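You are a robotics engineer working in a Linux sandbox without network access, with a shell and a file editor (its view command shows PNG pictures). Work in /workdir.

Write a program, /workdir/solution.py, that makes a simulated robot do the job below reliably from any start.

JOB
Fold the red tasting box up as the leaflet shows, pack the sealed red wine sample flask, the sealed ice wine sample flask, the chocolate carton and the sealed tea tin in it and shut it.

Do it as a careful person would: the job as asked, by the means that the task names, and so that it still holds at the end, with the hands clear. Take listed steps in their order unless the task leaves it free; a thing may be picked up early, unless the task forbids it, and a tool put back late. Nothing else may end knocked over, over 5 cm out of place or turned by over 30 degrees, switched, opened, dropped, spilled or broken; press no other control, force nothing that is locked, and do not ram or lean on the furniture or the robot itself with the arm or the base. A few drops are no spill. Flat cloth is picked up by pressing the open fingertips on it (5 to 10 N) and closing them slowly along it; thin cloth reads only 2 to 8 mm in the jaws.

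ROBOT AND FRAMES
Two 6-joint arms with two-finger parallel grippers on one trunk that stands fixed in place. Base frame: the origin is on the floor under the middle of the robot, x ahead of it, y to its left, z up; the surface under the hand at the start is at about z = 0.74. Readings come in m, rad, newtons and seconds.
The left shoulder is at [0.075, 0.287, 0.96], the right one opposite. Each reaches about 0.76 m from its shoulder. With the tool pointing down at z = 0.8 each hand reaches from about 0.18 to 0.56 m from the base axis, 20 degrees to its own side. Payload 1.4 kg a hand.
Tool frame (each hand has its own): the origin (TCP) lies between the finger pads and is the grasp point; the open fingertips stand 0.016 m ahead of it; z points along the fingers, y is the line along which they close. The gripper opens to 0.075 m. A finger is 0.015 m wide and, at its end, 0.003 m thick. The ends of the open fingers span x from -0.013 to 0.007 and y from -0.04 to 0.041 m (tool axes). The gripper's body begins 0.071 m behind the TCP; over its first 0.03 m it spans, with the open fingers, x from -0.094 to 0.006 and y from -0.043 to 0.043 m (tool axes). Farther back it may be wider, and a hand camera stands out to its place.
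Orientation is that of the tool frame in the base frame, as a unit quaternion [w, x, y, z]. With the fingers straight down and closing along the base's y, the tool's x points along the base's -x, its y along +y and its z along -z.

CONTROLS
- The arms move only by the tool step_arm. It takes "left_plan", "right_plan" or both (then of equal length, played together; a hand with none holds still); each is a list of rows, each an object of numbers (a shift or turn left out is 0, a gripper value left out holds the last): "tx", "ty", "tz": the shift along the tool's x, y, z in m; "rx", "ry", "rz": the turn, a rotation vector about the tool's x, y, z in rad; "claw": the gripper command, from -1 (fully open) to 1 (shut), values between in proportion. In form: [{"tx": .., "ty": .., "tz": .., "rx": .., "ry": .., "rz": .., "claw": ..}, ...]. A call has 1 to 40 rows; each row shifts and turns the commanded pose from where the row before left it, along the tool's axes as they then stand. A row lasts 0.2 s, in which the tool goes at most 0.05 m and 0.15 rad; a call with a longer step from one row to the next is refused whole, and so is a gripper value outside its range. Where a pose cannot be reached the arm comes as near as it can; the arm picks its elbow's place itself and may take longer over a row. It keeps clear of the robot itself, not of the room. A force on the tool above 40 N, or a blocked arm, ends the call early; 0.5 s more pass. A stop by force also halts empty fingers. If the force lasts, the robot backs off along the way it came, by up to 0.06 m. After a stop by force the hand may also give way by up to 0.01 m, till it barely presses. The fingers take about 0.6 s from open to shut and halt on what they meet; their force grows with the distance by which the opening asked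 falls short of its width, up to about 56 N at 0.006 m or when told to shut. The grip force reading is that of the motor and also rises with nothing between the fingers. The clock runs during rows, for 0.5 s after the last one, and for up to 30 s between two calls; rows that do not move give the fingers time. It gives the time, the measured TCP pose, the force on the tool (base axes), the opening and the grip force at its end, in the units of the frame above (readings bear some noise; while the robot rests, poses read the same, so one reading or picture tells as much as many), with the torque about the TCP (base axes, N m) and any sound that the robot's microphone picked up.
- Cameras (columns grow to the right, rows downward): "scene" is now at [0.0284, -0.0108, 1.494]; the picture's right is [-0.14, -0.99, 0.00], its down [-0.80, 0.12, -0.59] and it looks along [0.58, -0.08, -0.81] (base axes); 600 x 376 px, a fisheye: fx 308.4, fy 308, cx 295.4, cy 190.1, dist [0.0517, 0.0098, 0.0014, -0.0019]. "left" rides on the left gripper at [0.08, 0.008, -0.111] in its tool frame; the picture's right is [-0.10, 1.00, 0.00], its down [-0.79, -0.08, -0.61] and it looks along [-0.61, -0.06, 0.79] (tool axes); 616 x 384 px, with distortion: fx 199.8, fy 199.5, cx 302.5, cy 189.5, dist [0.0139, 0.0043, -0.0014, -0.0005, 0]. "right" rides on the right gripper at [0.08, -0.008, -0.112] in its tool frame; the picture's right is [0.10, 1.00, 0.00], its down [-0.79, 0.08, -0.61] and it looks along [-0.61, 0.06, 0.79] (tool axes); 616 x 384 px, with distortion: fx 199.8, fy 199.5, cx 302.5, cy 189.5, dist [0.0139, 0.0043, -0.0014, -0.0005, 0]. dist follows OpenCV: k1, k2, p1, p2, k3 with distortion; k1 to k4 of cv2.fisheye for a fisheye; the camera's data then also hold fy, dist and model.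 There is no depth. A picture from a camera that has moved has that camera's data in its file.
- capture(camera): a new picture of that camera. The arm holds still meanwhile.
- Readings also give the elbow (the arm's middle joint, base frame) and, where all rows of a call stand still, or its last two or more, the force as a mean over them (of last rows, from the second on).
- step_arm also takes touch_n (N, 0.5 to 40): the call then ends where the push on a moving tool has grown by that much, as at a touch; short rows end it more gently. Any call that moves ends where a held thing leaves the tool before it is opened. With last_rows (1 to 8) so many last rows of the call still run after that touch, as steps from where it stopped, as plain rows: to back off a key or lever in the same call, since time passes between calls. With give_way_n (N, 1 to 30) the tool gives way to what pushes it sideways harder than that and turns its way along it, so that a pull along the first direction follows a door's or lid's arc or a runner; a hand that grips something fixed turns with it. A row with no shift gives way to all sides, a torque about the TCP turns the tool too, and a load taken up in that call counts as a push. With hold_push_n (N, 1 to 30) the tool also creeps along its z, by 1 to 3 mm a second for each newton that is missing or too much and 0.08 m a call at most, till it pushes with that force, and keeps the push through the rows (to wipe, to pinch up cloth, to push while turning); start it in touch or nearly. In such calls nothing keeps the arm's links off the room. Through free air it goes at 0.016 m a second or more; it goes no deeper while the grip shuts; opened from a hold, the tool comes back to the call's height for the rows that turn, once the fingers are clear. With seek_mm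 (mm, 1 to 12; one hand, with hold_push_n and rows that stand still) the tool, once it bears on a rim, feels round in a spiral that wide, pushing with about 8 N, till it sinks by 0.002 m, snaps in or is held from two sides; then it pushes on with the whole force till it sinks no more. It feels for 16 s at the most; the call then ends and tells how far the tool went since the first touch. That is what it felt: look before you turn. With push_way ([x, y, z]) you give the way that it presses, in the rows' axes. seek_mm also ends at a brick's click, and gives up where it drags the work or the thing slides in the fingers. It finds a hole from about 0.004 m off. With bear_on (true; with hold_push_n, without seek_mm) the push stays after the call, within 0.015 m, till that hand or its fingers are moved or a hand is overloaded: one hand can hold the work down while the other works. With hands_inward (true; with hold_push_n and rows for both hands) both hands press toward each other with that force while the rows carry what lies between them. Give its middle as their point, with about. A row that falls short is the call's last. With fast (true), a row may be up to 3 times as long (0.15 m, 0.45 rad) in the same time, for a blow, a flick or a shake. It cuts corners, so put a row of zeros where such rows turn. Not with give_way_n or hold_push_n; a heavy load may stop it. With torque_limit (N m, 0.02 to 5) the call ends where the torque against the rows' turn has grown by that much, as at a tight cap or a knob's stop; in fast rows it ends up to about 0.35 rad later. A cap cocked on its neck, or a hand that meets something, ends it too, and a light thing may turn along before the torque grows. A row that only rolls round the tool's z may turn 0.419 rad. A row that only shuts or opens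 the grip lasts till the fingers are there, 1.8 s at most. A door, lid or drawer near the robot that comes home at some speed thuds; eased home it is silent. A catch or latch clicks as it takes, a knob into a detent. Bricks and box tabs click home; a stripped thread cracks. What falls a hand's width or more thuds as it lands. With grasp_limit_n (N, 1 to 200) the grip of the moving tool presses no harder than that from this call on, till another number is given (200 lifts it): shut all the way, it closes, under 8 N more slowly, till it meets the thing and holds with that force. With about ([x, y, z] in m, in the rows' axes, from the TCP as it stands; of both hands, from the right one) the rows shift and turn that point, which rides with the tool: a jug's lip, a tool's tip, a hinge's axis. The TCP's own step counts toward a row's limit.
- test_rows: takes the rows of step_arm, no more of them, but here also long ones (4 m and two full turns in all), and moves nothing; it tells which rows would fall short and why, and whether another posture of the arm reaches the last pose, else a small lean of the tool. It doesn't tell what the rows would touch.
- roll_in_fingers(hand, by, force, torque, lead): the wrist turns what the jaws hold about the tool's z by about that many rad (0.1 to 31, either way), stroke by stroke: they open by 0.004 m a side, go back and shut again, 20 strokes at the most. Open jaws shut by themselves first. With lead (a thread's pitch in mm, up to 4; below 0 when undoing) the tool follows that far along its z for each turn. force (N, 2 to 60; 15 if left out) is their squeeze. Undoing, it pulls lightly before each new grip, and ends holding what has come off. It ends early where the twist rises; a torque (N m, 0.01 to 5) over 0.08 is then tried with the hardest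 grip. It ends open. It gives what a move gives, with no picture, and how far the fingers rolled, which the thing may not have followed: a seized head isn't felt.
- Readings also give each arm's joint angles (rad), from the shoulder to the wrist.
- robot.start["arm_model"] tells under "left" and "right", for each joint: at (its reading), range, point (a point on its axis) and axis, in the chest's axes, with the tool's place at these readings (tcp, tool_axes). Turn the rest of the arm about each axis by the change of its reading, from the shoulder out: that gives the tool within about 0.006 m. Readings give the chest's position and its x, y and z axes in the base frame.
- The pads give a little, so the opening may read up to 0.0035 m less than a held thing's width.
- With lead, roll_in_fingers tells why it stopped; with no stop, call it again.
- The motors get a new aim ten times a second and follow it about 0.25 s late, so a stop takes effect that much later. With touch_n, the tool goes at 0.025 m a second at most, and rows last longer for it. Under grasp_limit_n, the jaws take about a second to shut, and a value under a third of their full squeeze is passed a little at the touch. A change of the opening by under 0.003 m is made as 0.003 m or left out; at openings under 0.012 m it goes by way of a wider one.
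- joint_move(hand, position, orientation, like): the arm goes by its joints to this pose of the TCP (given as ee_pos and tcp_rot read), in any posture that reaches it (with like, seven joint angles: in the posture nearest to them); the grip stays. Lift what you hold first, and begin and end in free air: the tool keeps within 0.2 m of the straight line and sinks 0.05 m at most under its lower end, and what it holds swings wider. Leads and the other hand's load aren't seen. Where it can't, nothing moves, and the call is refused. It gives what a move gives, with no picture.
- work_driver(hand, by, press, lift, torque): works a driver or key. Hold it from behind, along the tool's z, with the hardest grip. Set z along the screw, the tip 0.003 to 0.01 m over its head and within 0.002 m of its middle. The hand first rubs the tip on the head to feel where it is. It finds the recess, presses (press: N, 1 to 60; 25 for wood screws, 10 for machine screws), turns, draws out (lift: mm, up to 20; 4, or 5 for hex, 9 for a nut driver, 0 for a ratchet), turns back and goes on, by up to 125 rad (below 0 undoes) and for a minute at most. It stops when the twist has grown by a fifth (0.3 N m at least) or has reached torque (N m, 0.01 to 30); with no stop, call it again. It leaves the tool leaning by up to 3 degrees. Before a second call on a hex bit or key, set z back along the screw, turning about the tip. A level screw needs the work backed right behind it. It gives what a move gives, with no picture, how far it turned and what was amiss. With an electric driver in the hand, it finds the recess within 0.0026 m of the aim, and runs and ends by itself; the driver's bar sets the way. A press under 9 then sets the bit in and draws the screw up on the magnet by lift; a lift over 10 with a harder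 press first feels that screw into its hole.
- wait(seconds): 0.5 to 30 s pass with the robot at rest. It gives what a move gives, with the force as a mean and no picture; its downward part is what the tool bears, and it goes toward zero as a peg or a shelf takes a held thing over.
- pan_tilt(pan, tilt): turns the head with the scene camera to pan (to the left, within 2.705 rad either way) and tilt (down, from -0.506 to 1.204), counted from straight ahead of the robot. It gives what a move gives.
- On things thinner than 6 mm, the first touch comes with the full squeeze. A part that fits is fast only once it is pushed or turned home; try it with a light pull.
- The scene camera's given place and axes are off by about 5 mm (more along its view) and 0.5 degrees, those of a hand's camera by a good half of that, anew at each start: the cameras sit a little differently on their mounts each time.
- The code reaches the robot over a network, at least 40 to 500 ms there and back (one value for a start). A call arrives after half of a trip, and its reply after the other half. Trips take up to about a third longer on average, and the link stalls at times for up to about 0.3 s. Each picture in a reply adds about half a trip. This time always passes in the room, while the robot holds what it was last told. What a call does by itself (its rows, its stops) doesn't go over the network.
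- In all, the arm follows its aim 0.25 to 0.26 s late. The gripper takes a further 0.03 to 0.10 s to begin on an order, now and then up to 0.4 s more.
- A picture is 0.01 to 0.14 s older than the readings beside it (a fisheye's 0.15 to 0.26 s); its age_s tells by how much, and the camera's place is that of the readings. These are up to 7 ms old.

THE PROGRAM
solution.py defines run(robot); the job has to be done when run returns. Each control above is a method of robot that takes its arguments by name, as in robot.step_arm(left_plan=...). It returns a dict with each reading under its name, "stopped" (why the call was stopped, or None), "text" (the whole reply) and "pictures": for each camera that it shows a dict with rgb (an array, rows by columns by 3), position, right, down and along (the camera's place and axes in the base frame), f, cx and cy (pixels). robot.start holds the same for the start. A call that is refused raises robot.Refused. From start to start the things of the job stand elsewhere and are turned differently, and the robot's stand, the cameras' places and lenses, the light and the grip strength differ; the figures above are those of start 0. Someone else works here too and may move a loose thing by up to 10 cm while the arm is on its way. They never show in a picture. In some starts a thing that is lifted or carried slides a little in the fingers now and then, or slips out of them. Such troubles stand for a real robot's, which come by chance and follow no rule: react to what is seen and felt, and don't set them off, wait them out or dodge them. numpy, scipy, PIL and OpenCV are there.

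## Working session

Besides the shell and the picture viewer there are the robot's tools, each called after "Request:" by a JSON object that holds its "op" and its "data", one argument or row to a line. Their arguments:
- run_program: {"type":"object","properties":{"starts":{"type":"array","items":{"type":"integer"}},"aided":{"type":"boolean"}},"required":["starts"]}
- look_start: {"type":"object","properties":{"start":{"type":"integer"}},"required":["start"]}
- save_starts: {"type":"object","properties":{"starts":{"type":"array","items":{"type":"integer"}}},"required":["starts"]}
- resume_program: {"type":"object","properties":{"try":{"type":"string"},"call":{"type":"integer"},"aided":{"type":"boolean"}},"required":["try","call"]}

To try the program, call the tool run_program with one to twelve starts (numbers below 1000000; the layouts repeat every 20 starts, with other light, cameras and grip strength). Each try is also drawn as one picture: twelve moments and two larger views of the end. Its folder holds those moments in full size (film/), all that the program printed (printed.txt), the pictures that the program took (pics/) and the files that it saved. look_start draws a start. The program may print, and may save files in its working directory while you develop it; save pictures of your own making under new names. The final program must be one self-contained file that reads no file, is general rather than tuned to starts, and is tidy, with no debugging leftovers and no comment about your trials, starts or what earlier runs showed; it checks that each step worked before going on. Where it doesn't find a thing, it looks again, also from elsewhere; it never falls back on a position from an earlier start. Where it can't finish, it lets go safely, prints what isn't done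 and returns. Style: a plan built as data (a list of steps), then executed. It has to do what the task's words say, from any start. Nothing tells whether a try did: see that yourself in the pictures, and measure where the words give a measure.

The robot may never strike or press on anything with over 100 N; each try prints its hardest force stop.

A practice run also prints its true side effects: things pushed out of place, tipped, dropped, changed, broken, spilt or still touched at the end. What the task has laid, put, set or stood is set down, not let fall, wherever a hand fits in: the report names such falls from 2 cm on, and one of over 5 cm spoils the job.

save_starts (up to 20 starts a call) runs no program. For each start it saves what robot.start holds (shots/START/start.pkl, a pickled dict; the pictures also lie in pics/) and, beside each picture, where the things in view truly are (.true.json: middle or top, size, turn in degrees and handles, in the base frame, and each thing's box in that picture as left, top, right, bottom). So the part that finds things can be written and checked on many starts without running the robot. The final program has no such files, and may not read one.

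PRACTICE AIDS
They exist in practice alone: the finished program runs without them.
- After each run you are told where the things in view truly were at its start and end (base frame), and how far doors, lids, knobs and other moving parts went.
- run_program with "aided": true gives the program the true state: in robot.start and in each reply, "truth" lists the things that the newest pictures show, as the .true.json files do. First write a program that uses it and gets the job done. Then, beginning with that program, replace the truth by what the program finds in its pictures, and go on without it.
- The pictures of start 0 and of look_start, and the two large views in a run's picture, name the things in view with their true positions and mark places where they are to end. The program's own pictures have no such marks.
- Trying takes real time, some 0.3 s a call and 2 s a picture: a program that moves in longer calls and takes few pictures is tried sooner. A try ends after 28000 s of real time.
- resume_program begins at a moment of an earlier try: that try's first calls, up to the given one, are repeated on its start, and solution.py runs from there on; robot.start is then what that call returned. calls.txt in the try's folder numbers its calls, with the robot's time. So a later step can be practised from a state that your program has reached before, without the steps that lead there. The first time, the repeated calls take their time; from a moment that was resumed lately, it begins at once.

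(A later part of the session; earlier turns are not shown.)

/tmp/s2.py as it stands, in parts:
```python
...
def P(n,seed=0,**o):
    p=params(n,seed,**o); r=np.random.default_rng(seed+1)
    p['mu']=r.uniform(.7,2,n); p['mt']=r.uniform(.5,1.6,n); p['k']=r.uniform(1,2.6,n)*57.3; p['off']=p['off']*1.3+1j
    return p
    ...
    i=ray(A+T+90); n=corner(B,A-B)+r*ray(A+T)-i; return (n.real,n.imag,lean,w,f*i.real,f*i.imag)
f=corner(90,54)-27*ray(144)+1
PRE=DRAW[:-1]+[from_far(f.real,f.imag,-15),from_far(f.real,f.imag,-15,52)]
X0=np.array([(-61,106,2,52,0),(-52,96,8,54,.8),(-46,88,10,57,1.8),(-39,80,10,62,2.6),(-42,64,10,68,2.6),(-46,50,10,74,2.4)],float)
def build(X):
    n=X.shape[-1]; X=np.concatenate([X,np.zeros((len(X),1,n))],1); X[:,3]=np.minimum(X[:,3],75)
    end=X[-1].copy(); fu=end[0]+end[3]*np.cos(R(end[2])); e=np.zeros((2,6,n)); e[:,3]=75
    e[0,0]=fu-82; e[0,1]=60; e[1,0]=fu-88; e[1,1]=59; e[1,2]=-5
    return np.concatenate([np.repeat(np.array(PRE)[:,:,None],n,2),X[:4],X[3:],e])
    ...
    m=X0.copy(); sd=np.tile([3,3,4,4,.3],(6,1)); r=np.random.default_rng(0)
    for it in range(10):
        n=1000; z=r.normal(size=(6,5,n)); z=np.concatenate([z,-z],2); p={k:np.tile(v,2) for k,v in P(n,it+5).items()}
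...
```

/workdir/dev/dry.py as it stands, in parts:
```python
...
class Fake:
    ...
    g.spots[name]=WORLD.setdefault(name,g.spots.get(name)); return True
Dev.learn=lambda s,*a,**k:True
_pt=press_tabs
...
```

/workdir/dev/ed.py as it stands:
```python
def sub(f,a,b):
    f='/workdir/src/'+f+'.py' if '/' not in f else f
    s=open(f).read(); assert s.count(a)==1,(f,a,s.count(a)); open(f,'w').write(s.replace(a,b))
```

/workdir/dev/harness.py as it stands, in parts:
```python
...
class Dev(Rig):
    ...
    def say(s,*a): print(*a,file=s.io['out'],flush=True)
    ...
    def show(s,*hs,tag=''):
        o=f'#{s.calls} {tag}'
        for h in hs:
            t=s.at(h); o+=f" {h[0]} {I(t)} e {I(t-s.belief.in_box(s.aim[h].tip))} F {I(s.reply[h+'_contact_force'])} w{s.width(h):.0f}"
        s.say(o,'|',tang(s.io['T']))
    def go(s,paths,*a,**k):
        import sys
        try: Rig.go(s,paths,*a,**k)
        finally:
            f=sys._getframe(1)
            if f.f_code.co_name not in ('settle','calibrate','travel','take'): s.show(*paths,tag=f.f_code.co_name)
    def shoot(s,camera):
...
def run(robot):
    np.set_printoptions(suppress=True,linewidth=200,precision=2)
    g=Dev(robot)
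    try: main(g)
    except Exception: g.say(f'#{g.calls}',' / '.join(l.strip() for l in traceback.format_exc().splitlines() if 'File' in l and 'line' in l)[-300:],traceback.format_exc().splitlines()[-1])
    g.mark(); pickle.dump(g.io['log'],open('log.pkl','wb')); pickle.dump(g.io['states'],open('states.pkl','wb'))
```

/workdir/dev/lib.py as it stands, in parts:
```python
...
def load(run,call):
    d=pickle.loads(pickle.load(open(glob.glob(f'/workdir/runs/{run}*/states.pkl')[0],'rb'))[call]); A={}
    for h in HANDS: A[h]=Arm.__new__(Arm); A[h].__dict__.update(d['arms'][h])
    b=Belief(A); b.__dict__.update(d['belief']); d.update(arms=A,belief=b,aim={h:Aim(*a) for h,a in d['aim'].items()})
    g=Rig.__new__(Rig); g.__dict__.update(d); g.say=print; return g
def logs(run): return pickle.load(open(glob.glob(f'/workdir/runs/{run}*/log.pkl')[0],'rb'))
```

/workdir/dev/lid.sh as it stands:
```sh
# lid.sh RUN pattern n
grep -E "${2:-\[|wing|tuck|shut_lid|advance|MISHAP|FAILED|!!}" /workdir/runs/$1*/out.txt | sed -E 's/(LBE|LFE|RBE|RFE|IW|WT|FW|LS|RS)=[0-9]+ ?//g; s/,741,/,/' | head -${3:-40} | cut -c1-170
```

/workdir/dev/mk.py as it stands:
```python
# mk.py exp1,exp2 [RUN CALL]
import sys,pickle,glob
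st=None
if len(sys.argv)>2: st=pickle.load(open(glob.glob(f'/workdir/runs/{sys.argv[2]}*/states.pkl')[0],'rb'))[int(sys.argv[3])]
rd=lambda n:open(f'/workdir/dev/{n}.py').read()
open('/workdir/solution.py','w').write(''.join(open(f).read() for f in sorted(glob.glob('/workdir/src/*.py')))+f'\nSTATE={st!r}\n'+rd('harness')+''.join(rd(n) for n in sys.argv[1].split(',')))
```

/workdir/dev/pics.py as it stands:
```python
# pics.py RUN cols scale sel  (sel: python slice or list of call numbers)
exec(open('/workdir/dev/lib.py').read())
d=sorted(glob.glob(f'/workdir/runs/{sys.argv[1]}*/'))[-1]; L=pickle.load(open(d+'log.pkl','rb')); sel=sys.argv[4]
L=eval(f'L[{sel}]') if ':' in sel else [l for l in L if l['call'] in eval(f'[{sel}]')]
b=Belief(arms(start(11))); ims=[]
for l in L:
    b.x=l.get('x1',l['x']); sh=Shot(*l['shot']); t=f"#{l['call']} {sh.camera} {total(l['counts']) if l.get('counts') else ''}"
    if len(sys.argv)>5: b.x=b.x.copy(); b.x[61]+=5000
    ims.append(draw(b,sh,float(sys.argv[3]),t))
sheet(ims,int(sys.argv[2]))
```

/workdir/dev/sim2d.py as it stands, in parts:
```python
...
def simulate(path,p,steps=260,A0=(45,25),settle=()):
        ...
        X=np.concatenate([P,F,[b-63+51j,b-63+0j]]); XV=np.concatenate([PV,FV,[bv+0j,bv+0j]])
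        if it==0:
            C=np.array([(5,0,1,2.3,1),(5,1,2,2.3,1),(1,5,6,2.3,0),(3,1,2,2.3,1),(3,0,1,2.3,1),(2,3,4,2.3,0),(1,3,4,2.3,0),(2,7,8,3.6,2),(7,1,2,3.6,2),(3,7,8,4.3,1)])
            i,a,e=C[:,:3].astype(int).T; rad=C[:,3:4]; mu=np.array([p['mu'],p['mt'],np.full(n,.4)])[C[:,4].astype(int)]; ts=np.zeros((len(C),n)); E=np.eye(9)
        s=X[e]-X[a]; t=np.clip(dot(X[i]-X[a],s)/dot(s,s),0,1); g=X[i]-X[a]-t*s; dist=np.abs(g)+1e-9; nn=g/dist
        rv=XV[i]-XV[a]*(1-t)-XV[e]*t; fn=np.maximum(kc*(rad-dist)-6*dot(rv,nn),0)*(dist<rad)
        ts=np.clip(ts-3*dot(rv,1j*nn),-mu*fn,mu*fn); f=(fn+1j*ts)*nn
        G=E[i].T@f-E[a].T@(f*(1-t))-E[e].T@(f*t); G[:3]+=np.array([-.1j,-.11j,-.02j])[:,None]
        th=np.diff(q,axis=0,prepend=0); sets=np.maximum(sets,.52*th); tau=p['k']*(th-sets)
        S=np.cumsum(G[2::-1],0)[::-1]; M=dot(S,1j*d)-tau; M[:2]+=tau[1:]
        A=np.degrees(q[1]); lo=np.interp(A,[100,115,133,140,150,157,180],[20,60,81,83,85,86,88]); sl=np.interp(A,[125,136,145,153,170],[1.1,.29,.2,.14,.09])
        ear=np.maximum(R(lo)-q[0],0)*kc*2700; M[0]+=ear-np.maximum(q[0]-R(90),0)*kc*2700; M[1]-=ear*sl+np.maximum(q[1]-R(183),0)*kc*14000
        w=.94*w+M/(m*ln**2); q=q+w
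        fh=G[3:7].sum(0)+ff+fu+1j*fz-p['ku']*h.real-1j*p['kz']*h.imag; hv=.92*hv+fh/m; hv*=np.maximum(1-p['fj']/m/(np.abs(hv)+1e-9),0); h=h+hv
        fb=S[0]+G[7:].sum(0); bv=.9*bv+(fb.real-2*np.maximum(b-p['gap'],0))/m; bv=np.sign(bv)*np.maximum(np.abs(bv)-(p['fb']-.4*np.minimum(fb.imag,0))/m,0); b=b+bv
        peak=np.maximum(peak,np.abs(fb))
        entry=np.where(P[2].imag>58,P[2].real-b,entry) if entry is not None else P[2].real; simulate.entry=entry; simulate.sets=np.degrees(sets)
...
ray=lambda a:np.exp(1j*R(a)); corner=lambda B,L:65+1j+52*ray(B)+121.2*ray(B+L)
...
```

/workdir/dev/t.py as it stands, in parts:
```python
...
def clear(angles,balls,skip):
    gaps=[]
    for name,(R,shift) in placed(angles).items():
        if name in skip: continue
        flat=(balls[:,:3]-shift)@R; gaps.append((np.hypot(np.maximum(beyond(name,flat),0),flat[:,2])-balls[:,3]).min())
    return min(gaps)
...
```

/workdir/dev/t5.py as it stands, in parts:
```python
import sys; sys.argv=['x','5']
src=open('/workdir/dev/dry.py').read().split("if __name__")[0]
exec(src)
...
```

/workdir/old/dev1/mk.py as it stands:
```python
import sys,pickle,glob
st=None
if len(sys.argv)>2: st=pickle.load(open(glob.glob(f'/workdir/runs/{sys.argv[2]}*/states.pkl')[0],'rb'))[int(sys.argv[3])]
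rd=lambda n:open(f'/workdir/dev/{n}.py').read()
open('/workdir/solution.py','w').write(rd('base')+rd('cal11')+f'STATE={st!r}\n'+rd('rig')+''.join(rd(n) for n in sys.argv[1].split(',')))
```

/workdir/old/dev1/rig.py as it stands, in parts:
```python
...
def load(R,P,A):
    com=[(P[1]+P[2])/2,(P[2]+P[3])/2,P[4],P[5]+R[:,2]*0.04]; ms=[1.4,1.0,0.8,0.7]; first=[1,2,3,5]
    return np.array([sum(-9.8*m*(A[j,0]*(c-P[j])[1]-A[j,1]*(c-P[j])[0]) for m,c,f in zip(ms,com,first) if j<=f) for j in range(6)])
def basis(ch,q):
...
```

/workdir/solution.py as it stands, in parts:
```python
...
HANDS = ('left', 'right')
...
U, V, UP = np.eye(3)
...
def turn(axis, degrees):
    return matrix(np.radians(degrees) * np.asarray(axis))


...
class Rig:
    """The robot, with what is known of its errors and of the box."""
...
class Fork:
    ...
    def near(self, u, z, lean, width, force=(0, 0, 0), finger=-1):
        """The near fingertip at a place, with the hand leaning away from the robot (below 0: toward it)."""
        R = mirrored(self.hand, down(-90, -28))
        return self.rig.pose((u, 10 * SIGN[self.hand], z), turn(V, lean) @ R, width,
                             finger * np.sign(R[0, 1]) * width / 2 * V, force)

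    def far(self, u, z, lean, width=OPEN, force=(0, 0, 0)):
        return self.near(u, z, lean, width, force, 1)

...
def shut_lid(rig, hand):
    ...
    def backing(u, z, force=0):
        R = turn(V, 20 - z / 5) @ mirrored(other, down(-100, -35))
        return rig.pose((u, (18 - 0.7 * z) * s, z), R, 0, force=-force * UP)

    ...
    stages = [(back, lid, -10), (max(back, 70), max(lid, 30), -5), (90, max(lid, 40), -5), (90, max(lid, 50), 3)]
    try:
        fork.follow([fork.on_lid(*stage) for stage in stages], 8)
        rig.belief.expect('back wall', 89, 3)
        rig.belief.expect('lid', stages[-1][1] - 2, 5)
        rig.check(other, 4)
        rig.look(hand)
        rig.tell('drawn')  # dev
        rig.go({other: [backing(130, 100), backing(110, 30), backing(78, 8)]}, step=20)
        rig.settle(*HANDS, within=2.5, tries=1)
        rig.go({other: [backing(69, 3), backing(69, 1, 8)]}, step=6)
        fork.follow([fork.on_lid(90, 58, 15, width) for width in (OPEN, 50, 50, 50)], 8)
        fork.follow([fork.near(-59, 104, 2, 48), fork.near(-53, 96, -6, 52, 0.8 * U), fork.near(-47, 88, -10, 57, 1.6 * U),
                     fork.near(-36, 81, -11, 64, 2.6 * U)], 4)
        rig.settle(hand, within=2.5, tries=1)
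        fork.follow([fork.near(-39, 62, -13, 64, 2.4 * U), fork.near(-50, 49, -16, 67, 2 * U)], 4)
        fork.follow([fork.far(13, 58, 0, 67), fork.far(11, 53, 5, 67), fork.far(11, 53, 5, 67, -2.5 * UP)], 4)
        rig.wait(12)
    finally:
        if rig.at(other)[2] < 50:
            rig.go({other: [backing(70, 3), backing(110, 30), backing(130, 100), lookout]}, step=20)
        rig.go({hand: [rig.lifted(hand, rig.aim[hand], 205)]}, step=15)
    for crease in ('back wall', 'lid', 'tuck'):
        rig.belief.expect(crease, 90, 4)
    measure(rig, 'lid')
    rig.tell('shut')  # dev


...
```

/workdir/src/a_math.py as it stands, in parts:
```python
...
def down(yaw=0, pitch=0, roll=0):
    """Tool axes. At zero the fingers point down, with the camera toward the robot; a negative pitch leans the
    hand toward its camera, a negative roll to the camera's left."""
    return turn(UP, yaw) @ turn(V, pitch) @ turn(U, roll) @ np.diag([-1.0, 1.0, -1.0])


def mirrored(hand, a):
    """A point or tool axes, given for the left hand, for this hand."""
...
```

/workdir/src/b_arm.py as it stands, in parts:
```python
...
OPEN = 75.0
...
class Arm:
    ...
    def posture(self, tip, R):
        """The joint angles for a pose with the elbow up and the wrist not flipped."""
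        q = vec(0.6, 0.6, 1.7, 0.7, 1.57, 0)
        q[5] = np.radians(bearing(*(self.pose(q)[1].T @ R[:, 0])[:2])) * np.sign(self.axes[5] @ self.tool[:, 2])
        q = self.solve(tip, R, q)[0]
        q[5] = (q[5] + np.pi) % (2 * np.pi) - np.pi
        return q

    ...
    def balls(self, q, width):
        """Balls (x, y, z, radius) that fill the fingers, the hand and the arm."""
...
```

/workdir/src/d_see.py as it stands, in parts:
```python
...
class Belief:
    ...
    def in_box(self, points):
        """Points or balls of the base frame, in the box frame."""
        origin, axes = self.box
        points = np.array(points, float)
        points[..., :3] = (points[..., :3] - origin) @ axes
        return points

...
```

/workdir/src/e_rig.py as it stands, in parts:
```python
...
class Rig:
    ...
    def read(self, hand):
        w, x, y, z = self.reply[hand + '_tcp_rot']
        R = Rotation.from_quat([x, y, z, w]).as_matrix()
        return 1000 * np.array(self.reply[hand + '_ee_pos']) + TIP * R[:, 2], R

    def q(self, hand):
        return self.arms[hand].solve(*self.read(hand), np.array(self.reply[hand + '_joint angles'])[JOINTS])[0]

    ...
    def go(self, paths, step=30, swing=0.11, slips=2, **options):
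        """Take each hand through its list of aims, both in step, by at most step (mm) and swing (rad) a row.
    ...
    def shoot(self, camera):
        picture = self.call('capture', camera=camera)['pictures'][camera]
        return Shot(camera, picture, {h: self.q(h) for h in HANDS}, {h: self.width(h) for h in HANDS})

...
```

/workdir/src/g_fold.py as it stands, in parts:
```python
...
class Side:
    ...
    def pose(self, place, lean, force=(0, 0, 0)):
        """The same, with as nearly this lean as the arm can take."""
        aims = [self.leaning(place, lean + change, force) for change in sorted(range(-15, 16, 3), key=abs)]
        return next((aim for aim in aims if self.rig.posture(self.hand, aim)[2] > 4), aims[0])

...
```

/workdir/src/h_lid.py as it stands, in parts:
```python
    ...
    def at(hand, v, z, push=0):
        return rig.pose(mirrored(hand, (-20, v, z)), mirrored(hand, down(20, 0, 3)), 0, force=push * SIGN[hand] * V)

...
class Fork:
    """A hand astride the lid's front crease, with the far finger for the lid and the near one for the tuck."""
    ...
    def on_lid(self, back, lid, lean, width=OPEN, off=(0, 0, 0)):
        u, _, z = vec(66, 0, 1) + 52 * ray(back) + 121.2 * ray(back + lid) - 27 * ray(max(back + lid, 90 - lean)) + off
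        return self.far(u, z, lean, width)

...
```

Request:
{"op": "resume_program", "data": {
  "try": "042_start5",
  "call": 356,
  "aided": true
}}

```text
start 5: the program ran to its end; ended at 841 s after 39 calls; force stops 0; side effects: none; picture: runs/044_start5/film.png
truly, at the start (base frame, m): red tasting box middle [0.437, 0.126, 0.741], turned -83.0 degrees; sealed red wine sample flask middle [0.378, 0.318, 0.75], turned -91.0 degrees; red tasting box inside top [0.438, 0.126, 0.742], turned -83.0 degrees; sealed ice wine sample flask middle [0.594, 0.33, 0.75], turned -123.0 degrees; chocolate carton middle [0.279, -0.176, 0.75], turned -161.0 degrees; sealed tea tin middle [0.574, -0.07, 0.751], turned -41.0 degrees; red tasting box left front ear middle [0.33, 0.245, 0.741], turned to -0.0 degrees (shut 90.0, open 0.0); red tasting box right front ear middle [0.362, -0.016, 0.741], turned to -0.0 degrees (shut 90.0, open 0.0); red tasting box left side middle [0.421, 0.257, 0.741], turned to 0.0 degrees (shut 90.0, open 0.0); red tasting box wall top middle [0.319, 0.111, 0.741], turned to -0.0 degrees (shut 90.0, open 0.0); red tasting box front wall middle [0.347, 0.115, 0.741], turned to -0.0 degrees (shut 90.0, open 0.0); red tasting box inner wall middle [0.291, 0.108, 0.741], turned to -0.0 degrees (shut 90.0, open 0.0); red tasting box right side middle [0.453, -0.005, 0.741], turned to 0.0 degrees (shut 90.0, open 0.0); red tasting box left back ear middle [0.51, 0.268, 0.741], turned to 0.0 degrees (shut 90.0, open 0.0); red tasting box back wall middle [0.527, 0.137, 0.741], turned to -0.0 degrees (shut 90.0, open 0.0); red tasting box right back ear middle [0.542, 0.006, 0.741], turned to 0.0 degrees (shut 90.0,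 open 0.0)
truly, at the end (base frame, m): red tasting box middle [0.337, 0.007, 0.741], turned -90.0 degrees; sealed red wine sample flask middle [0.34, 0.073, 0.752], turned -91.0 degrees; red tasting box inside top [0.338, 0.007, 0.742], turned -90.0 degrees; sealed ice wine sample flask middle [0.333, 0.023, 0.752], turned -90.0 degrees; chocolate carton middle [0.315, -0.043, 0.752], turned -2.0 degrees; sealed tea tin middle [0.365, -0.041, 0.753], turned -42.0 degrees; red tasting box left lid wing middle [0.423, 0.109, 0.845], turned to 89.7 degrees (shut 90.0, open 0.0); red tasting box left side middle [0.338, 0.113, 0.767], turned to 89.4 degrees (shut 90.0, open 0.0); red tasting box right lid wing middle [0.422, -0.096, 0.845], turned to 89.5 degrees (shut 90.0, open 0.0); red tasting box right side middle [0.336, -0.099, 0.767], turned to 89.4 degrees (shut 90.0, open 0.0); red tasting box left back ear middle [0.401, 0.085, 0.767], turned to 87.1 degrees (shut 90.0, open 0.0); red tasting box right back ear middle [0.4, -0.072, 0.767], turned to 87.1 degrees (shut 90.0, open 0.0); red tasting box lid flap middle [0.427, 0.006, 0.91], turned to 70.5 degrees (shut 90.0, open 0.0); red tasting box wall top middle [0.274, 0.007, 0.793], turned to 92.3 degrees (shut 90.0, open 0.0)
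truly, parts that move: red tasting box left front ear turns from 90 (shut) to 0 (open) degrees: -0 at the start, -0 to 89.6 on the way, 89.6 at the end; red tasting box right front ear turns from 90 (shut) to 0 (open) degrees: -0 at the start, -0 to 89.6 on the way, 89.6 at the end; red tasting box left side turns from 90 (shut) to 0 (open) degrees: 0 at the start, 0 to 90.1 on the way, 89.4 at the end; red tasting box wall top turns from 90 (shut) to 0 (open) degrees: -0 at the start, -0 to 92.3 on the way, 92.3 at the end; red tasting box front wall turns from 90 (shut) to 0 (open) degrees: -0 at the start, -0 to 89.5 on the way, 89.5 at the end; red tasting box inner wall turns from 90 (shut) to 0 (open) degrees: -0 at the start, -0 to 86.9 on the way, 86.9 at the end; red tasting box right side turns from 90 (shut) to 0 (open) degrees: 0 at the start, 0 to 89.5 on the way, 89.4 at the end; red tasting box left back ear turns from 90 (shut) to 0 (open) degrees: 0 at the start, 0 to 90 on the way, 87.1 at the end
```

```bash
cd /workdir; sh dev/lid.sh 044 "#" 40
```

```text
== #356 spread the sides 
#359 spread_sides l -23,90,78 e -3,-1,-2 F 0,0,0 w0 r -22,-93,75 e -2,-2,-5 F 0,0,-1 w0 | LW=90 RW=90 B346,1,0,0
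== #359 shut the lid 
#362 shut_lid l 140,10,114 e 0,0,2 F -1,0,0 w75 | BW=40 L=27 LW=90 RW=90 T=62 B346,1,0,0
#363 follow l -42,7,118 e 2,-3,3 F 0,-1,1 w75 | BW=90 L=47 LW=90 RW=90 T=62 B346,1,0,0
#365 [drawn] t=786 est BW=91 L=46 LW=89 RW=88 T=62 B342,3,0 | true BW=90 L=47 LW=90 RW=90 T=62 B346,1,0,0
#366 shut_lid r 80,11,6 e 2,-2,-2 F 1,1,0 w0 | BW=90 L=47 LW=90 T=62 B346,1,0,0
#368 shut_lid r 74,13,3 e 5,-4,2 F -2,-3,10 w0 | BW=90 L=48 LW=90 T=62 B346,1,0,0
#369 follow l -41,8,110 e -3,-2,1 F -1,0,1 w50 | BW=90 L=59 LW=90 T=62 B346,1,0,0
#370 follow l -3,11,90 e 2,1,2 F -3,1,1 w64 | BW=85 L=66 LW=90 T=112 B351,-1,0,0
#372 follow l -4,7,65 e 13,-3,7 F 1,0,2 w68 | BW=87 L=68 LW=90 T=116 B351,-1,0,0
#373 follow l -4,6,74 e 18,-4,18 F -5,4,13 w66 | BW=85 L=68 LW=90 T=119 B351,-1,0,0
#374 shut_lid r -11,-198,125 e 0,3,-5 F 2,-1,0 w74 | BW=85 L=68 LW=90 RW=90 T=119 B352,-1,0,0
#375 shut_lid l -24,10,197 e -2,0,-8 F -1,2,-1 w68 | L=37 LW=90 RW=90 T=70 B337,7,0,0
#375 MISHAP the lid is stuck
#376 let_go l -26,9,194 e -1,0,-3 F -1,1,0 w75 r -13,-198,123 e -2,1,-3 F 0,0,0 w74 | L=37 LW=90 RW=90 T=70 B337,7,0,0
#378 pinned l -26,11,192 e -2,1,-4 F 1,0,0 w75 r -14,-198,122 e -4,1,-3 F 1,0,0 w74 | L=37 LW=90 RW=90 T=70 B337,7,0,0
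#380 MISHAP the box does not look as it should
#381 let_go l -141,422,182 e -1,-2,-3 F 0,0,1 w75 r -192,-424,181 e -3,3,-5 F 1,0,0 w74 | LW=90 RW=90 T=70 B337,7,0,0
#383 pinned l -141,423,181 e -2,-2,-4 F 0,1,1 w75 r -192,-424,181 e -3,3,-5 F 0,0,0 w74 | LW=90 RW=90 T=70 B337,7,0,0
#385 MISHAP the box does not look as it should
#386 let_go l -139,422,180 e -2,-2,-3 F -1,0,-1 w75 r -188,-425,183 e -2,3,-4 F 1,0,0 w74 | LW=90 RW=90 T=70 B337,7,0,0
#388 pinned l -139,422,180 e -2,-2,-3 F -1,0,0 w75 r -188,-425,183 e -2,3,-4 F 0,-1,0 w74 | LW=90 RW=90 T=70 B337,7,0,0
#390 MISHAP the box does not look as it should
#391 let_go l -142,421,180 e -3,-3,-4 F 1,-1,0 w75 r -188,-425,183 e -2,3,-3 F 0,1,1 w74 | LW=90 RW=90 T=70 B337,7,0,0
#393 pinned l -142,421,180 e -3,-3,-4 F 0,0,1 w75 r -188,-424,183 e -3,4,-4 F 0,-1,1 w74 | LW=90 RW=90 T=70 B337,7,0,0
#395 MISHAP the box does not look as it should
#395 File "solution.py", line 1801, in run / File "solution.py", line 1808, in main / File "solution.py", line 1721, in carry_out <run_path>.Failed: the box does not look
```

```bash
cd /workdir; python3 - <<'EOF'
exec(open('dev/lib.py').read())
for c in range(366,375):
    g=load('044',c); b=g.belief.in_box(g.belief.balls('right',g.q('right'),0)); m=b[(b[:,2]<56)]
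    k=np.argmin(m[:,0]-m[:,3])
    print(c,g.at('right').round(1),g.reply['right_contact_force'],m[k].round(),g.at('left').round(1))
EOF
ls runs/044_start5/film; python3 dev/pics.py 044 2 1.3 364,365
```

```text
366 [79.8 10.8  6.4] [1.4, 1.1, 0.2] [79.  6.  7.  2.] [-40.    6.3 118.6]
367 [77.8 11.5  5.1] [3.2, 2.0, -0.2] [ 86. -17.  55.  12.] [-40.8   7.  117.5]
368 [74.2 12.9  3.4] [-2.1, -3.0, 9.8] [ 83. -15.  53.  12.] [-40.9   7.  117.4]
369 [74.1 12.9  3.5] [2.1, -1.1, 9.0] [ 83. -15.  53.  12.] [-40.5   8.4 110.1]
370 [74.1 12.9  3.5] [1.5, -1.8, 10.4] [ 83. -15.  53.  12.] [-2.8 11.1 89.5]
371 [74.2 12.9  3.5] [1.6, -1.5, 11.6] [ 83. -15.  53.  12.] [-2.9 10.7 88.7]
372 [74.1 12.8  3.5] [2.3, -1.9, 10.2] [ 83. -16.  53.  12.] [-4.3  7.  65.4]
373 [74.3 12.8  3.4] [1.9, -1.5, 9.6] [ 83. -16.  53.  12.] [-4.   6.1 74.2]
00_763s.png
01_805s.png
02_805s.png
03_821s.png
04_821s.png
05_828s.png
06_828s.png
07_834s.png
08_834s.png
09_841s.png
10_841s.png
11_841s.pngTraceback (most recent call last):
  File "<stdin>", line 4, in <module>
    return _wrapfunc(a, 'argmin', axis=axis, out=out, **kwds)
    return bound(*args, **kwds)
ValueError: attempt to get argmin of an empty sequence
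```

View /workdir/runs/044_start5/film/01_805s.png

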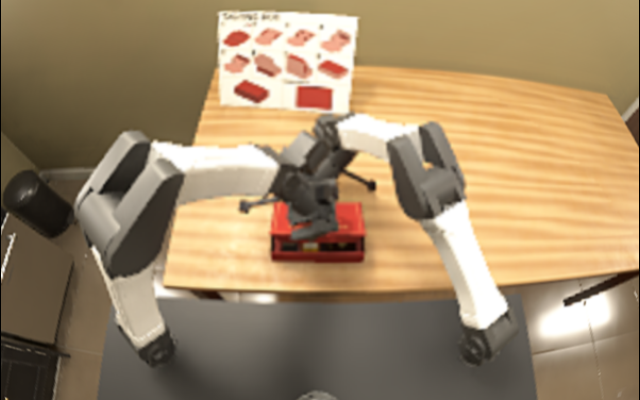

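```bash
cd /workdir; python3 - <<'EOF'
exec(open('dev/ed.py').read())
f='/workdir/dev/sim2d.py'
sub(f,"        th=np.diff(q","        G[0]-=2*np.maximum(P[0].real-65-p['gap'],0)\n        th=np.diff(q")
f='/tmp/s2.py'
sub(f,"p['k']=r.uniform(1,2.6,n)*57.3;","p['k']=r.uniform(1,2.1,n)*57.3; p['gap']=r.uniform(-1,2,n);")
sub(f,"f=corner(90,54)-27*ray(144)+1","f=corner(90,58)-27*ray(148)+1")
sub(f,"-15,52)]","-15,50)]")
sub(f,"[(-61,106,2,52,0),(-52,96,8,54,.8),(-46,88,10,57,1.8),(-39,80,10,62,2.6),(-42,64,10,68,2.6),(-46,50,10,74,2.4)]","[(-61,104,-2,48,0),(-56,96,6,52,.7),(-51,88,10,56,1.5),(-41,81,11,62,2.3),(-44,62,13,62,2.2),(-51,49,16,62,1.8)]")
sub(f,"e[:,3]=75\n    e[0,0]=fu-82; e[0,1]=60; e[1,0]=fu-88; e[1,1]=59; e[1,2]=-5","e[:,3]=end[3]\n    e[0,0]=fu-end[3]-2; e[0,1]=58; e[1,0]=fu-end[3]-4; e[1,1]=59; e[1,2]=-5; e[1,5]=-2.5")
sub(f,"range(10)","range(6)")
sub('/workdir/dev/sim2d.py',"G[0]-=2*np","G[0]-=(it>6*steps)*2*np")
EOF
time python3 /tmp/s2.py | tail -19; cp /tmp/s2.py dev/opt2d.py
```

```text
5 0.947 0.961
[[-60.2 103.4  -1.7  47.1   0. ]
 [-55.5  95.4   6.   51.4   0.8]
 [-50.9  88.4   9.6  56.3   1.5]
 [-40.6  83.3  10.6  62.6   2.4]
 [-43.3  62.5  16.9  58.4   2.2]
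 [-57.4  51.   18.   66.5   1.6]]
B=88[83,90] L=59[57,61] T=60[51,68] eu=-74[-80,-66] ez=101[91,112] hu=1[0,3] hz=1[0,2] box=-3[-8,0] F=-0[-0,0]
B=87[84,89] L=61[58,64] T=64[55,73] eu=-72[-79,-64] ez=95[88,103] hu=1[-2,2] hz=1[1,2] box=-3[-8,0] F=-0[-0,1]
B=86[84,89] L=62[59,66] T=77[69,87] eu=-66[-74,-57] ez=84[76,93] hu=0[-4,2] hz=2[1,3] box=-3[-8,0] F=-0[-0,2]
B=86[84,89] L=64[60,68] T=90[82,101] eu=-58[-66,-49] ez=75[67,84] hu=-0[-5,2] hz=2[1,4] box=-3[-8,0] F=-0[-0,3]
B=85[84,88] L=64[61,68] T=109[99,119] eu=-44[-52,-36] ez=69[61,78] hu=-2[-8,2] hz=3[2,5] box=-3[-6,0] F=-0[-0,3]
B=85[84,88] L=65[61,69] T=112[102,123] eu=-42[-51,-33] ez=67[59,77] hu=-2[-6,2] hz=1[0,3] box=-2[-6,0] F=-0[-0,3]
B=86[86,88] L=75[71,80] T=112[102,122] eu=-44[-52,-36] ez=46[37,56] hu=-3[-8,1] hz=1[-0,2] box=-2[-4,0] F=2[-0,3]
B=87[86,89] L=81[76,86] T=92[90,105] eu=-59[-60,-48] ez=33[22,43] hu=1[-2,5] hz=-1[-2,1] box=-2[-4,0] F=1[-1,2]
B=87[87,89] L=84[78,90] T=89[85,92] eu=-60[-60,-59] ez=26[12,39] hu=2[-0,6] hz=2[1,5] box=-2[-4,0] F=-0[-1,1]
B=88[87,90] L=93[88,95] T=82[80,87] eu=-60[-60,-59] ez=2[1,18] hu=3[-0,7] hz=-3[-5,2] box=-2[-4,0] F=-0[-1,1]
ok 0.9875 peak 20.2
[-53.5 -49.5 -43.1 -35.7]
real	0m59.687s
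user	1m48.516s
sys	0m1.775s
```

```bash
cd /workdir; python3 - <<'EOF'
exec(open('dev/ed.py').read())
sub('h_lid',"R = turn(V, 20 - z / 5) @","R = turn(V, 15 - z / 7) @")
sub('h_lid',"backing(78, 8)]}","backing(84, 10)]}")
sub('h_lid',"[backing(69, 3), backing(69, 1, 8)]}, step=6)","[backing(62, 9), backing(62, 9), backing(62, 2), backing(62, 2, 8)]}, step=5)")
sub('h_lid',"""[fork.near(-59, 104, 2, 48), fork.near(-53, 96, -6, 52, 0.8 * U), fork.near(-47, 88, -10, 57, 1.6 * U),
                     fork.near(-36, 81, -11, 64, 2.6 * U)]""","""[fork.near(-60, 104, 2, 47), fork.near(-56, 95, -6, 51, 0.7 * U), fork.near(-51, 88, -10, 55, 1.4 * U),
                     fork.near(-43, 81, -11, 60, 2.2 * U)]""")
sub('h_lid',"[fork.near(-39, 62, -13, 64, 2.4 * U), fork.near(-50, 49, -16, 67, 2 * U)]","[fork.near(-47, 62, -15, 60, 1.9 * U), fork.near(-55, 52, -17, 64, 1.2 * U)]")
sub('h_lid',"[fork.far(13, 58, 0, 67), fork.far(11, 53, 5, 67), fork.far(11, 53, 5, 67, -2.5 * UP)]","[fork.far(5, 58, 0, 64), fork.far(3, 53, 5, 64), fork.far(3, 53, 5, 64, -2 * UP)]")
sub('h_lid',"backing(70, 3), backing(110, 30)","backing(75, 8), backing(110, 30)")
sub('/workdir/dev/harness.py',"s.show(*paths,tag=f.f_code.co_name)","s.show(*(HANDS if f.f_code.co_name=='follow' else paths),tag=f.f_code.co_name)")
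EOF
cat > dev/dryres.py <<'EOF'
# dry run from the state built into solution.py; prints least arm-arm clearance per go
import sys; sys.argv=['x','5']; src=open('/workdir/dev/dry.py').read(); exec(src[:src.index('Dev.learn=')]); Dev.learn=lambda s,*a,**k:True
_c=clearance; M=[]
def clearance(a,b): M.append(_c(a,b)); return M[-1]
_r=Rig.route
def route(s,*a):
    M.clear()
    try: return _r(s,*a)
    finally: print(s.calls+1,'gap',round(min(M)),end='; ')
Rig.route=route; TRIES=1
run(Fake(5)); print(); print(''.join(l for l in open('out.txt') if 'MISHAP' in l or 'File' in l))
EOF
python3 dev/mk.py e9 042 356; python3 dev/dryres.py
```

```text
357 gap 37; 359 gap 37; 360 gap 37; 362 gap 125; 363 gap 105; 366 gap 43; 367 gap 30; 368 gap 17; 369 gap 17; 370 gap 17; 371 gap 8; 373 gap 8; 374 gap 109; 375 gap 130; 
```

```bash
cd /workdir; python3 - <<'EOF'
exec(open('dev/lib.py').read())
g=load('044',369); f=Fork(g,'left')
A=[f.on_lid(90,58,15,50),f.near(-43, 81, -11, 60, 2.2 * U),f.near(-47, 62, -15, 60, 1.9 * U),f.far(5,58,0,64),f.far(3,53,5,64,-2*UP),f.far(3,53,3,64,-2*UP)]
for lean,yaw,pitch,v,F in [(15,-100,-35,17,8),(15,-100,-35,17,6),(15,-100,-45,17,6),(15,-100,-45,25,6),(15,-95,-35,17,6),(15,-90,-35,17,6),(15,-105,-35,17,6),(15,-100,-25,17,6),(15,-100,-55,25,6)]:
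    a=g.pose((62,v,2),turn(V,lean)@mirrored('right',down(yaw,pitch)),0,force=-F*UP); q,b,room=g.posture('right',a)
    m=g.belief.in_box(b[0]); m=m[m[:,2]<56]; k=np.argmin(m[:,0]-m[:,3])
    print(lean,yaw,pitch,v,F,'room',round(room),m[k].round(),[[round(clearance(x[None],y[None])) for x,y in zip(b,g.posture('left',l)[1])] for l in A])
print(g.bias)
EOF
```

```text
15 -100 -35 17 8 room 51 [ 67. -12.  52.  12.] [[17, 28], [18, 20], [23, 21], [12, 21], [8, 17], [11, 19]]
15 -100 -35 17 6 room 51 [ 67. -12.  52.  12.] [[17, 26], [18, 19], [23, 21], [12, 19], [8, 16], [11, 19]]
15 -100 -45 17 6 room -2 [ 67. -20.  46.  12.] [[31, 49], [26, 16], [31, 21], [16, 25], [11, 22], [13, 25]]
15 -100 -45 25 6 room -2 [ 67. -12.  46.  12.] [[30, 45], [24, 17], [29, 22], [16, 23], [11, 21], [14, 24]]
15 -95 -35 17 6 room 57 [ 65. -11.  53.  12.] [[13, 25], [19, 20], [24, 19], [13, 19], [9, 16], [12, 19]]
15 -90 -35 17 6 room 64 [ 63. -10.  53.  12.] [[11, 24], [20, 19], [25, 18], [14, 21], [8, 17], [10, 19]]
15 -105 -35 17 6 room 44 [ 70. -12.  51.  12.] [[22, 26], [18, 17], [23, 22], [11, 18], [7, 17], [10, 19]]
15 -100 -25 17 6 room 53 [66. 19. 53.  9.] [[-7, 1], [18, 22], [21, 22], [9, 13], [3, 7], [6, 11]]
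15 -100 -55 25 6 room -56 [ 67. -19.  39.  12.] [[38, 51], [33, 22], [37, 25], [22, 33], [15, 29], [18, 32]]
{'left': array([-0.01, -0.  ,  0.01, -0.  , -0.01, -0.  ]), 'right': array([ 0.  , -0.01,  0.02, -0.01, -0.  ,  0.  ])}
```

```bash
cd /workdir; python3 - <<'EOF'
exec(open('dev/ed.py').read())
sub('h_lid',"turn(V, 15 - z / 7) @ mirrored(other, down(-100, -35))","turn(V, 16 - z / 7) @ mirrored(other, down(-97, -38))")
sub('h_lid',"fork.far(3, 53, 5, 64), fork.far(3, 53, 5, 64, -2 * UP)","fork.far(3, 53, 3, 64), fork.far(3, 53, 3, 64, -2 * UP)")
EOF
python3 dev/mk.py e9 042 356; python3 dev/dryres.py
```

```text
357 gap 37; 359 gap 37; 360 gap 37; 362 gap 125; 363 gap 105; 366 gap 46; 367 gap 33; 368 gap 25; 369 gap 21; 370 gap 21; 371 gap 13; 373 gap 13; 374 gap 109; 375 gap 130; 
```

Request:
{"op": "resume_program", "data": {
  "try": "042_start5",
  "call": 356,
  "aided": true
}}

```text
start 5: the program ran to its end; ended at 842 s after 40 calls; force stops 0; side effects: none; picture: runs/045_start5/film.png
truly, at the start (base frame, m): red tasting box middle [0.437, 0.126, 0.741], turned -83.0 degrees; sealed red wine sample flask middle [0.378, 0.318, 0.75], turned -91.0 degrees; red tasting box inside top [0.438, 0.126, 0.742], turned -83.0 degrees; sealed ice wine sample flask middle [0.594, 0.33, 0.75], turned -123.0 degrees; chocolate carton middle [0.279, -0.176, 0.75], turned -161.0 degrees; sealed tea tin middle [0.574, -0.07, 0.751], turned -41.0 degrees; red tasting box left front ear middle [0.33, 0.245, 0.741], turned to -0.0 degrees (shut 90.0, open 0.0); red tasting box right front ear middle [0.362, -0.016, 0.741], turned to -0.0 degrees (shut 90.0, open 0.0); red tasting box left side middle [0.421, 0.257, 0.741], turned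 to 0.0 degrees (shut 90.0, open 0.0); red tasting box wall top middle [0.319, 0.111, 0.741], turned to -0.0 degrees (shut 90.0, open 0.0); red tasting box front wall middle [0.347, 0.115, 0.741], turned to -0.0 degrees (shut 90.0, open 0.0); red tasting box inner wall middle [0.291, 0.108, 0.741], turned to -0.0 degrees (shut 90.0, open 0.0); red tasting box right side middle [0.453, -0.005, 0.741], turned to 0.0 degrees (shut 90.0, open 0.0); red tasting box left back ear middle [0.51, 0.268, 0.741], turned to 0.0 degrees (shut 90.0, open 0.0); red tasting box back wall middle [0.527, 0.137, 0.741], turned to -0.0 degrees (shut 90.0, open 0.0); red tasting box right back ear middle [0.542, 0.006, 0.741], turned to 0.0 degrees (shut 90.0, open 0.0)
truly, at the end (base frame, m): red tasting box middle [0.336, 0.005, 0.741], turned -92.0 degrees; sealed red wine sample flask middle [0.341, 0.071, 0.752], turned -93.0 degrees; red tasting box inside top [0.338, 0.005, 0.742], turned -92.0 degrees; sealed ice wine sample flask middle [0.332, 0.021, 0.752], turned -91.0 degrees; chocolate carton middle [0.313, -0.044, 0.752], turned -3.0 degrees; sealed tea tin middle [0.363, -0.044, 0.753], turned -44.0 degrees; red tasting box left lid wing middle [0.425, 0.104, 0.845], turned to 90.0 degrees (shut 90.0, open 0.0); red tasting box left side middle [0.34, 0.111, 0.767], turned to 89.4 degrees (shut 90.0, open 0.0); red tasting box right lid wing middle [0.418, -0.101, 0.845], turned to 89.6 degrees (shut 90.0, open 0.0); red tasting box right side middle [0.333, -0.101, 0.767], turned to 89.4 degrees (shut 90.0, open 0.0); red tasting box left back ear middle [0.403, 0.081, 0.767], turned to 87.1 degrees (shut 90.0, open 0.0); red tasting box right back ear middle [0.397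, -0.076, 0.767], turned to 87.1 degrees (shut 90.0, open 0.0); red tasting box lid flap middle [0.425, 0.002, 0.91], turned to 70.7 degrees (shut 90.0, open 0.0); red tasting box wall top middle [0.274, 0.007, 0.793], turned to 92.3 degrees (shut 90.0, open 0.0)
truly, parts that move: red tasting box left front ear turns from 90 (shut) to 0 (open) degrees: -0 at the start, -0 to 89.6 on the way, 89.6 at the end; red tasting box right front ear turns from 90 (shut) to 0 (open) degrees: -0 at the start, -0 to 89.6 on the way, 89.6 at the end; red tasting box left side turns from 90 (shut) to 0 (open) degrees: 0 at the start, 0 to 90.1 on the way, 89.4 at the end; red tasting box wall top turns from 90 (shut) to 0 (open) degrees: -0 at the start, -0 to 92.3 on the way, 92.3 at the end; red tasting box front wall turns from 90 (shut) to 0 (open) degrees: -0 at the start, -0 to 89.5 on the way, 89.5 at the end; red tasting box inner wall turns from 90 (shut) to 0 (open) degrees: -0 at the start, -0 to 86.9 on the way, 86.9 at the end; red tasting box right side turns from 90 (shut) to 0 (open) degrees: 0 at the start, 0 to 89.5 on the way, 89.4 at the end; red tasting box left back ear turns from 90 (shut) to 0 (open) degrees: 0 at the start, 0 to 90 on the way, 87.1 at the end
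```

```bash
cd /workdir; sh dev/lid.sh 045 "#" 26 | tail -21
```

```text
#366 [drawn] t=786 est BW=91 L=46 LW=89 RW=88 T=63 B343,3,0 | true BW=90 L=47 LW=90 RW=90 T=62 B346,0,0,0
#367 shut_lid r 87,10,11 e 3,-1,1 F 4,1,0 w0 | BW=90 L=47 LW=90 RW=90 T=62 B346,0,0,0
#369 shut_lid r 68,11,4 e 6,-6,2 F 1,-2,11 w0 | BW=90 L=48 LW=90 T=62 B345,1,-1,0
#370 follow l -41,8,110 e -3,-2,1 F -1,1,1 w50 r 68,11,4 e 6,-6,2 F 0,-2,10 w0 | BW=90 L=59 LW=90 T=62 B345,1,-1,0
#371 follow l -17,13,86 e -4,3,-1 F -3,0,0 w59 r 68,11,4 e 6,-6,2 F 1,-2,10 w0 | BW=90 L=64 LW=90 T=112 B345,1,-1,0
#373 follow l -14,8,68 e 10,-2,6 F 1,0,2 w62 r 68,11,4 e 6,-6,2 F 0,-3,13 w0 | BW=90 L=65 LW=90 T=120 B345,1,-1,0
#374 follow l -16,7,75 e 13,-3,20 F -4,6,13 w63 r 68,11,4 e 6,-6,2 F 1,-3,12 w0 | BW=90 L=64 LW=90 T=120 B345,1,-1,0
#375 shut_lid r -10,-198,125 e 0,4,-5 F 2,1,-1 w75 | BW=86 L=69 LW=90 RW=90 T=120 B345,0,-1,0
#376 shut_lid l -28,9,198 e 1,-1,-7 F -2,2,-2 w62 | L=38 LW=90 RW=90 T=71 B336,5,-2,0
#376 MISHAP the lid is stuck
#377 let_go l -28,8,197 e 0,-1,-1 F 0,1,0 w75 r -13,-197,120 e -3,1,-5 F 0,0,0 w75 | L=38 LW=90 RW=90 T=71 B336,5,-2,0
#379 pinned l -27,9,196 e 1,0,-2 F 0,0,0 w75 r -14,-197,121 e -4,0,-4 F 0,1,0 w75 | L=38 LW=90 RW=90 T=71 B336,5,-2,0
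#381 MISHAP the box does not look as it should
#382 let_go l -160,429,185 e 0,0,-2 F 0,0,0 w75 r -168,-427,182 e -2,2,-3 F 0,0,-1 w75 | LW=90 RW=90 T=71 B336,5,-2,0
#384 pinned l -160,429,185 e 0,0,-2 F 0,0,0 w75 r -168,-426,182 e -2,2,-3 F -2,0,-1 w75 | LW=90 RW=90 T=71 B336,5,-2,0
#386 MISHAP the box does not look as it should
#387 let_go l -153,428,184 e 0,0,-2 F 0,0,0 w75 r -160,-428,184 e -1,2,-2 F 0,-1,0 w75 | LW=90 RW=90 T=71 B336,5,-2,0
#389 pinned l -153,428,184 e 0,0,-2 F 1,0,1 w75 r -160,-428,184 e -1,2,-2 F 0,0,0 w75 | LW=90 RW=90 T=71 B336,5,-2,0
#391 MISHAP the box does not look as it should
#392 let_go l -156,427,184 e -1,0,-2 F 0,0,0 w75 r -161,-428,184 e -2,2,-2 F 0,0,1 w75 | LW=90 RW=90 T=71 B336,5,-2,0
#394 pinned l -156,427,183 e -1,0,-2 F 0,0,0 w75 r -161,-428,184 e -2,2,-2 F 1,0,0 w75 | LW=90 RW=90 T=71 B336,5,-2,0
```

```bash
cd /workdir; for r in 042 041_start8; do sh dev/lid.sh $r "shut_lid|advance" 14; echo; done; grep -h "L=" runs/028*/out.txt | tail -12 | sed -E 's/(LBE|LFE|RBE|RFE|IW|WT|FW|LS|RS)=[0-9.]+ ?//g' | cut -c1-150; python3 - <<'EOF'
exec(open('dev/lib.py').read())
L=logs('045')
for t in L[2]['truth']: print(t['name'][-22:],np.round(np.array(t.get('centre',t.get('top')))*1000),np.round(np.array(t.get('size',0))*1000),t.get('tilt'),t.get('now'))
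EOF
```

```text
#362 shut_lid l 140,18,117 e 0,-2,5 F 0,-1,2 w75 | BW=40 L=27 LW=90 RW=90 T=62 B346,0,0,0
#364 advance l -44,19,106 e 4,-1,-2 F 2,-1,1 w75 | BW=90 L=52 LW=90 RW=90 T=62 B346,0,0,0
#366 [advance] t=786 est BW=91 L=51 LW=89 RW=88 T=63 B342,2,0 | true BW=90 L=52 LW=90 RW=90 T=62 B346,0,0,0
#367 shut_lid l -44,20,100 e 3,0,-2 F 1,-1,1 w75 | BW=90 L=53 LW=90 RW=90 T=62 B346,0,0,0
#369 advance l -35,22,93 e -8,2,-5 F 0,-1,1 w30 | BW=86 L=71 LW=90 RW=90 T=83 B350,-4,-1,0
#371 [advance] t=792 est BW=89 L=69 LW=89 RW=88 T=85 B347,-2,0 | true BW=86 L=71 LW=90 RW=90 T=83 B350,-4,-1,0
#372 advance l -34,17,82 e 3,-3,11 F -2,0,5 w30 | BW=86 L=73 LW=90 RW=89 T=87 B359,-13,-7,0
#374 [advance] t=794 est BW=89 L=71 LW=89 RW=88 T=104 B356,-10,-7 | true BW=86 L=73 LW=90 RW=89 T=87 B359,-13,-7,0
#375 advance l -67,20,61 e -2,0,5 F 0,-1,5 w75 | BW=90 L=87 LW=90 RW=89 T=34 B359,-13,-7,0
#377 [advance] t=798 est BW=91 L=88 LW=89 RW=88 T=90 B355,-10,-6 | true BW=90 L=87 LW=90 RW=89 T=34 B359,-13,-7,0
#379 shut_lid l -69,20,92 e -3,0,-4 F -1,1,-1 w75 | L=75 LW=90 RW=89 T=50 B359,-13,-7,0

#330 shut_lid l 158,19,106 e 0,-1,3 F 0,1,0 w75 | BW=39 L=19 LW=84 RW=87 T=65 B344,3,-1,0
#332 advance l -42,22,107 e 6,2,-2 F 3,0,0 w75 | BW=90 L=52 LW=87 RW=87 T=64 B343,3,-1,0
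#334 [advance] t=635 est BW=92 L=51 LW=83 RW=86 T=64 B340,2,-1 | true BW=90 L=52 LW=87 RW=87 T=64 B343,3,-1,0
#335 shut_lid l -43,21,100 e 4,1,-2 F 2,-1,1 w75 | BW=90 L=54 LW=87 RW=87 T=64 B343,3,-1,0
#337 advance l -37,19,93 e -10,-1,-4 F -1,0,1 w29 | BW=86 L=71 LW=88 RW=88 T=92 B343,-2,0,0
#339 [advance] t=640 est BW=89 L=68 LW=83 RW=86 T=99 B341,-3,0 | true BW=86 L=71 LW=88 RW=88 T=92 B343,-2,0,0
#340 advance l -37,19,76 e 0,-1,4 F 1,-1,1 w33 | BW=86 L=77 LW=88 RW=88 T=95 B351,-6,0,0
#342 [advance] t=643 est BW=90 L=74 LW=83 RW=86 T=105 B348,-6,0 | true BW=86 L=77 LW=88 RW=88 T=95 B351,-6,0,0
#343 advance l -68,22,56 e -3,2,0 F 0,0,0 w75 | BW=90 L=92 LW=88 T=88 B351,-6,0,0
#345 [advance] t=647 est BW=92 L=89 LW=83 RW=86 T=90 B348,-6,0 | true BW=90 L=92 LW=88 T=88 B351,-6,0,0
#347 shut_lid l -71,23,92 e -6,3,-4 F 0,0,-1 w75 | L=93 LW=88 RW=88 T=87 B351,-6,0,0

#281 shut_lid l 148,18,113 e 0,-2,5 F 2,-1,0 w75 | BW=40 L=22 LW=84 RW=83 T=65 B343,34,741,-4,0
#283 advance l -41,21,106 e 6,1,-2 F 4,-2,0 w75 | BW=90 L=52 LW=87 RW=87 T=65 B343,34,741,-4,0
#285 [advance] t=538 est BW=92 L=51 LW=84 RW=82 T=66 B341,33,-5 | true BW=90 L=52 LW=87 RW=87 T=65 B343,34,741,-4,0
#286 advance l -36,20,91 e -7,0,-6 F 0,-2,0 w32 | BW=86 L=71 LW=87 RW=87 T=96 B341,34,741,-4,0
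#288 [advance] t=540 est BW=88 L=69 LW=83 RW=82 T=104 B340,32,-4 | true BW=86 L=71 LW=87 RW=87 T=96 B341,34,741,-4,0
#289 advance l -39,20,66 e 1,0,2 F -2,3,6 w35 | BW=87 L=82 LW=88 T=103 B343,33,741,-4,0
#291 [advance] t=543 est BW=89 L=80 LW=83 RW=82 T=106 B342,32,-4 | true BW=87 L=82 LW=88 T=103 B343,33,741,-4,0
#292 advance l -52,20,58 e 8,0,-1 F 0,0,4 w60 | BW=90 L=92 LW=88 T=88 B324,40,741,0,0
#294 [advance] t=546 est BW=92 L=90 LW=83 RW=82 T=90 B323,39,0 | true BW=90 L=92 LW=88 T=88 B324,40,741,0,0
#295 advance l -59,22,106 e 1,2,-4 F 0,0,0 w60 | BW=88 L=93 LW=88 RW=88 T=87 B324,40,741,0,0
#297 [advance] t=549 est BW=89 L=92 LW=83 RW=81 T=90 B322,38,0 | true BW=88 L=93 LW=88 RW=88 T=87 B324,40,741,0,0
#300 [] t=558 est BW=89 L=92 LW=83 RW=81 T=90 B323,39,0 | true BW=88 L=93 LW=88 RW=88 T=87 B324,40,741,0,0
red tasting box [346.   0. 741.] [212. 129.   2.] 0 None
 red wine sample flask [348.  67. 752.] [40. 96. 21.] 0 None
red tasting box inside [347.   0. 742.] [186.  96.] None None
 ice wine sample flask [341.  16. 752.] [40. 96. 21.] 0 None
chocolate carton [323. -49. 752.] [45. 85. 20.] 0 None
sealed tea tin [373. -48. 753.] [50. 50. 22.] 0 None
d tasting box lid flap [299.   1. 868.] 0 None 62.4
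red tasting box lid [365.   0. 834.] 0 None 46.9
d tasting box wall top [283.   1. 793.] 0 None 92.3
tasting box inner wall [286.   1. 767.] 0 None 86.9
ting box left lid wing [350. 103. 822.] 0 None 90.2
tasting box front wall [281.   1. 767.] 0 None 89.5
ing box right lid wing [ 349. -102.  822.] 0 None 89.9
 tasting box left side [346. 107. 767.] 0 None 89.3
 tasting box back wall [410.   0. 767.] 0 None 90.5
tasting box right side [ 345. -106.  767.] 0 None 89.3
```

```bash
cd /workdir; cat > dev/e11.py <<'EOF'
DIG=1
def main(g):
    f=Fork(g,'left'); g.show('left',tag='start')
    g.shoot('right'); g.shoot('left')
    g.go({'right':[g.pose((-60,-175,40),mirrored('right',down(-70,-45)),OPEN)]}); g.shoot('right')
    for t in g.io['T']: g.say('T',t['name'][-16:],np.round(np.array(t.get('centre',t.get('top')))*1000),t.get('now'))
    g.go({'left':[f.far(3,53,3,75,-2*UP)]*4})
    g.shoot('right'); g.shoot('left')
    g.go({'left':[f.far(10,72,8,75)]*4},step=5)
    g.shoot('right')
    g.go({'left':[f.far(5,60,8,75)]*4},step=5)
    g.shoot('right')
EOF
python3 dev/mk.py e11 045 375
```

```text
(no output)
```

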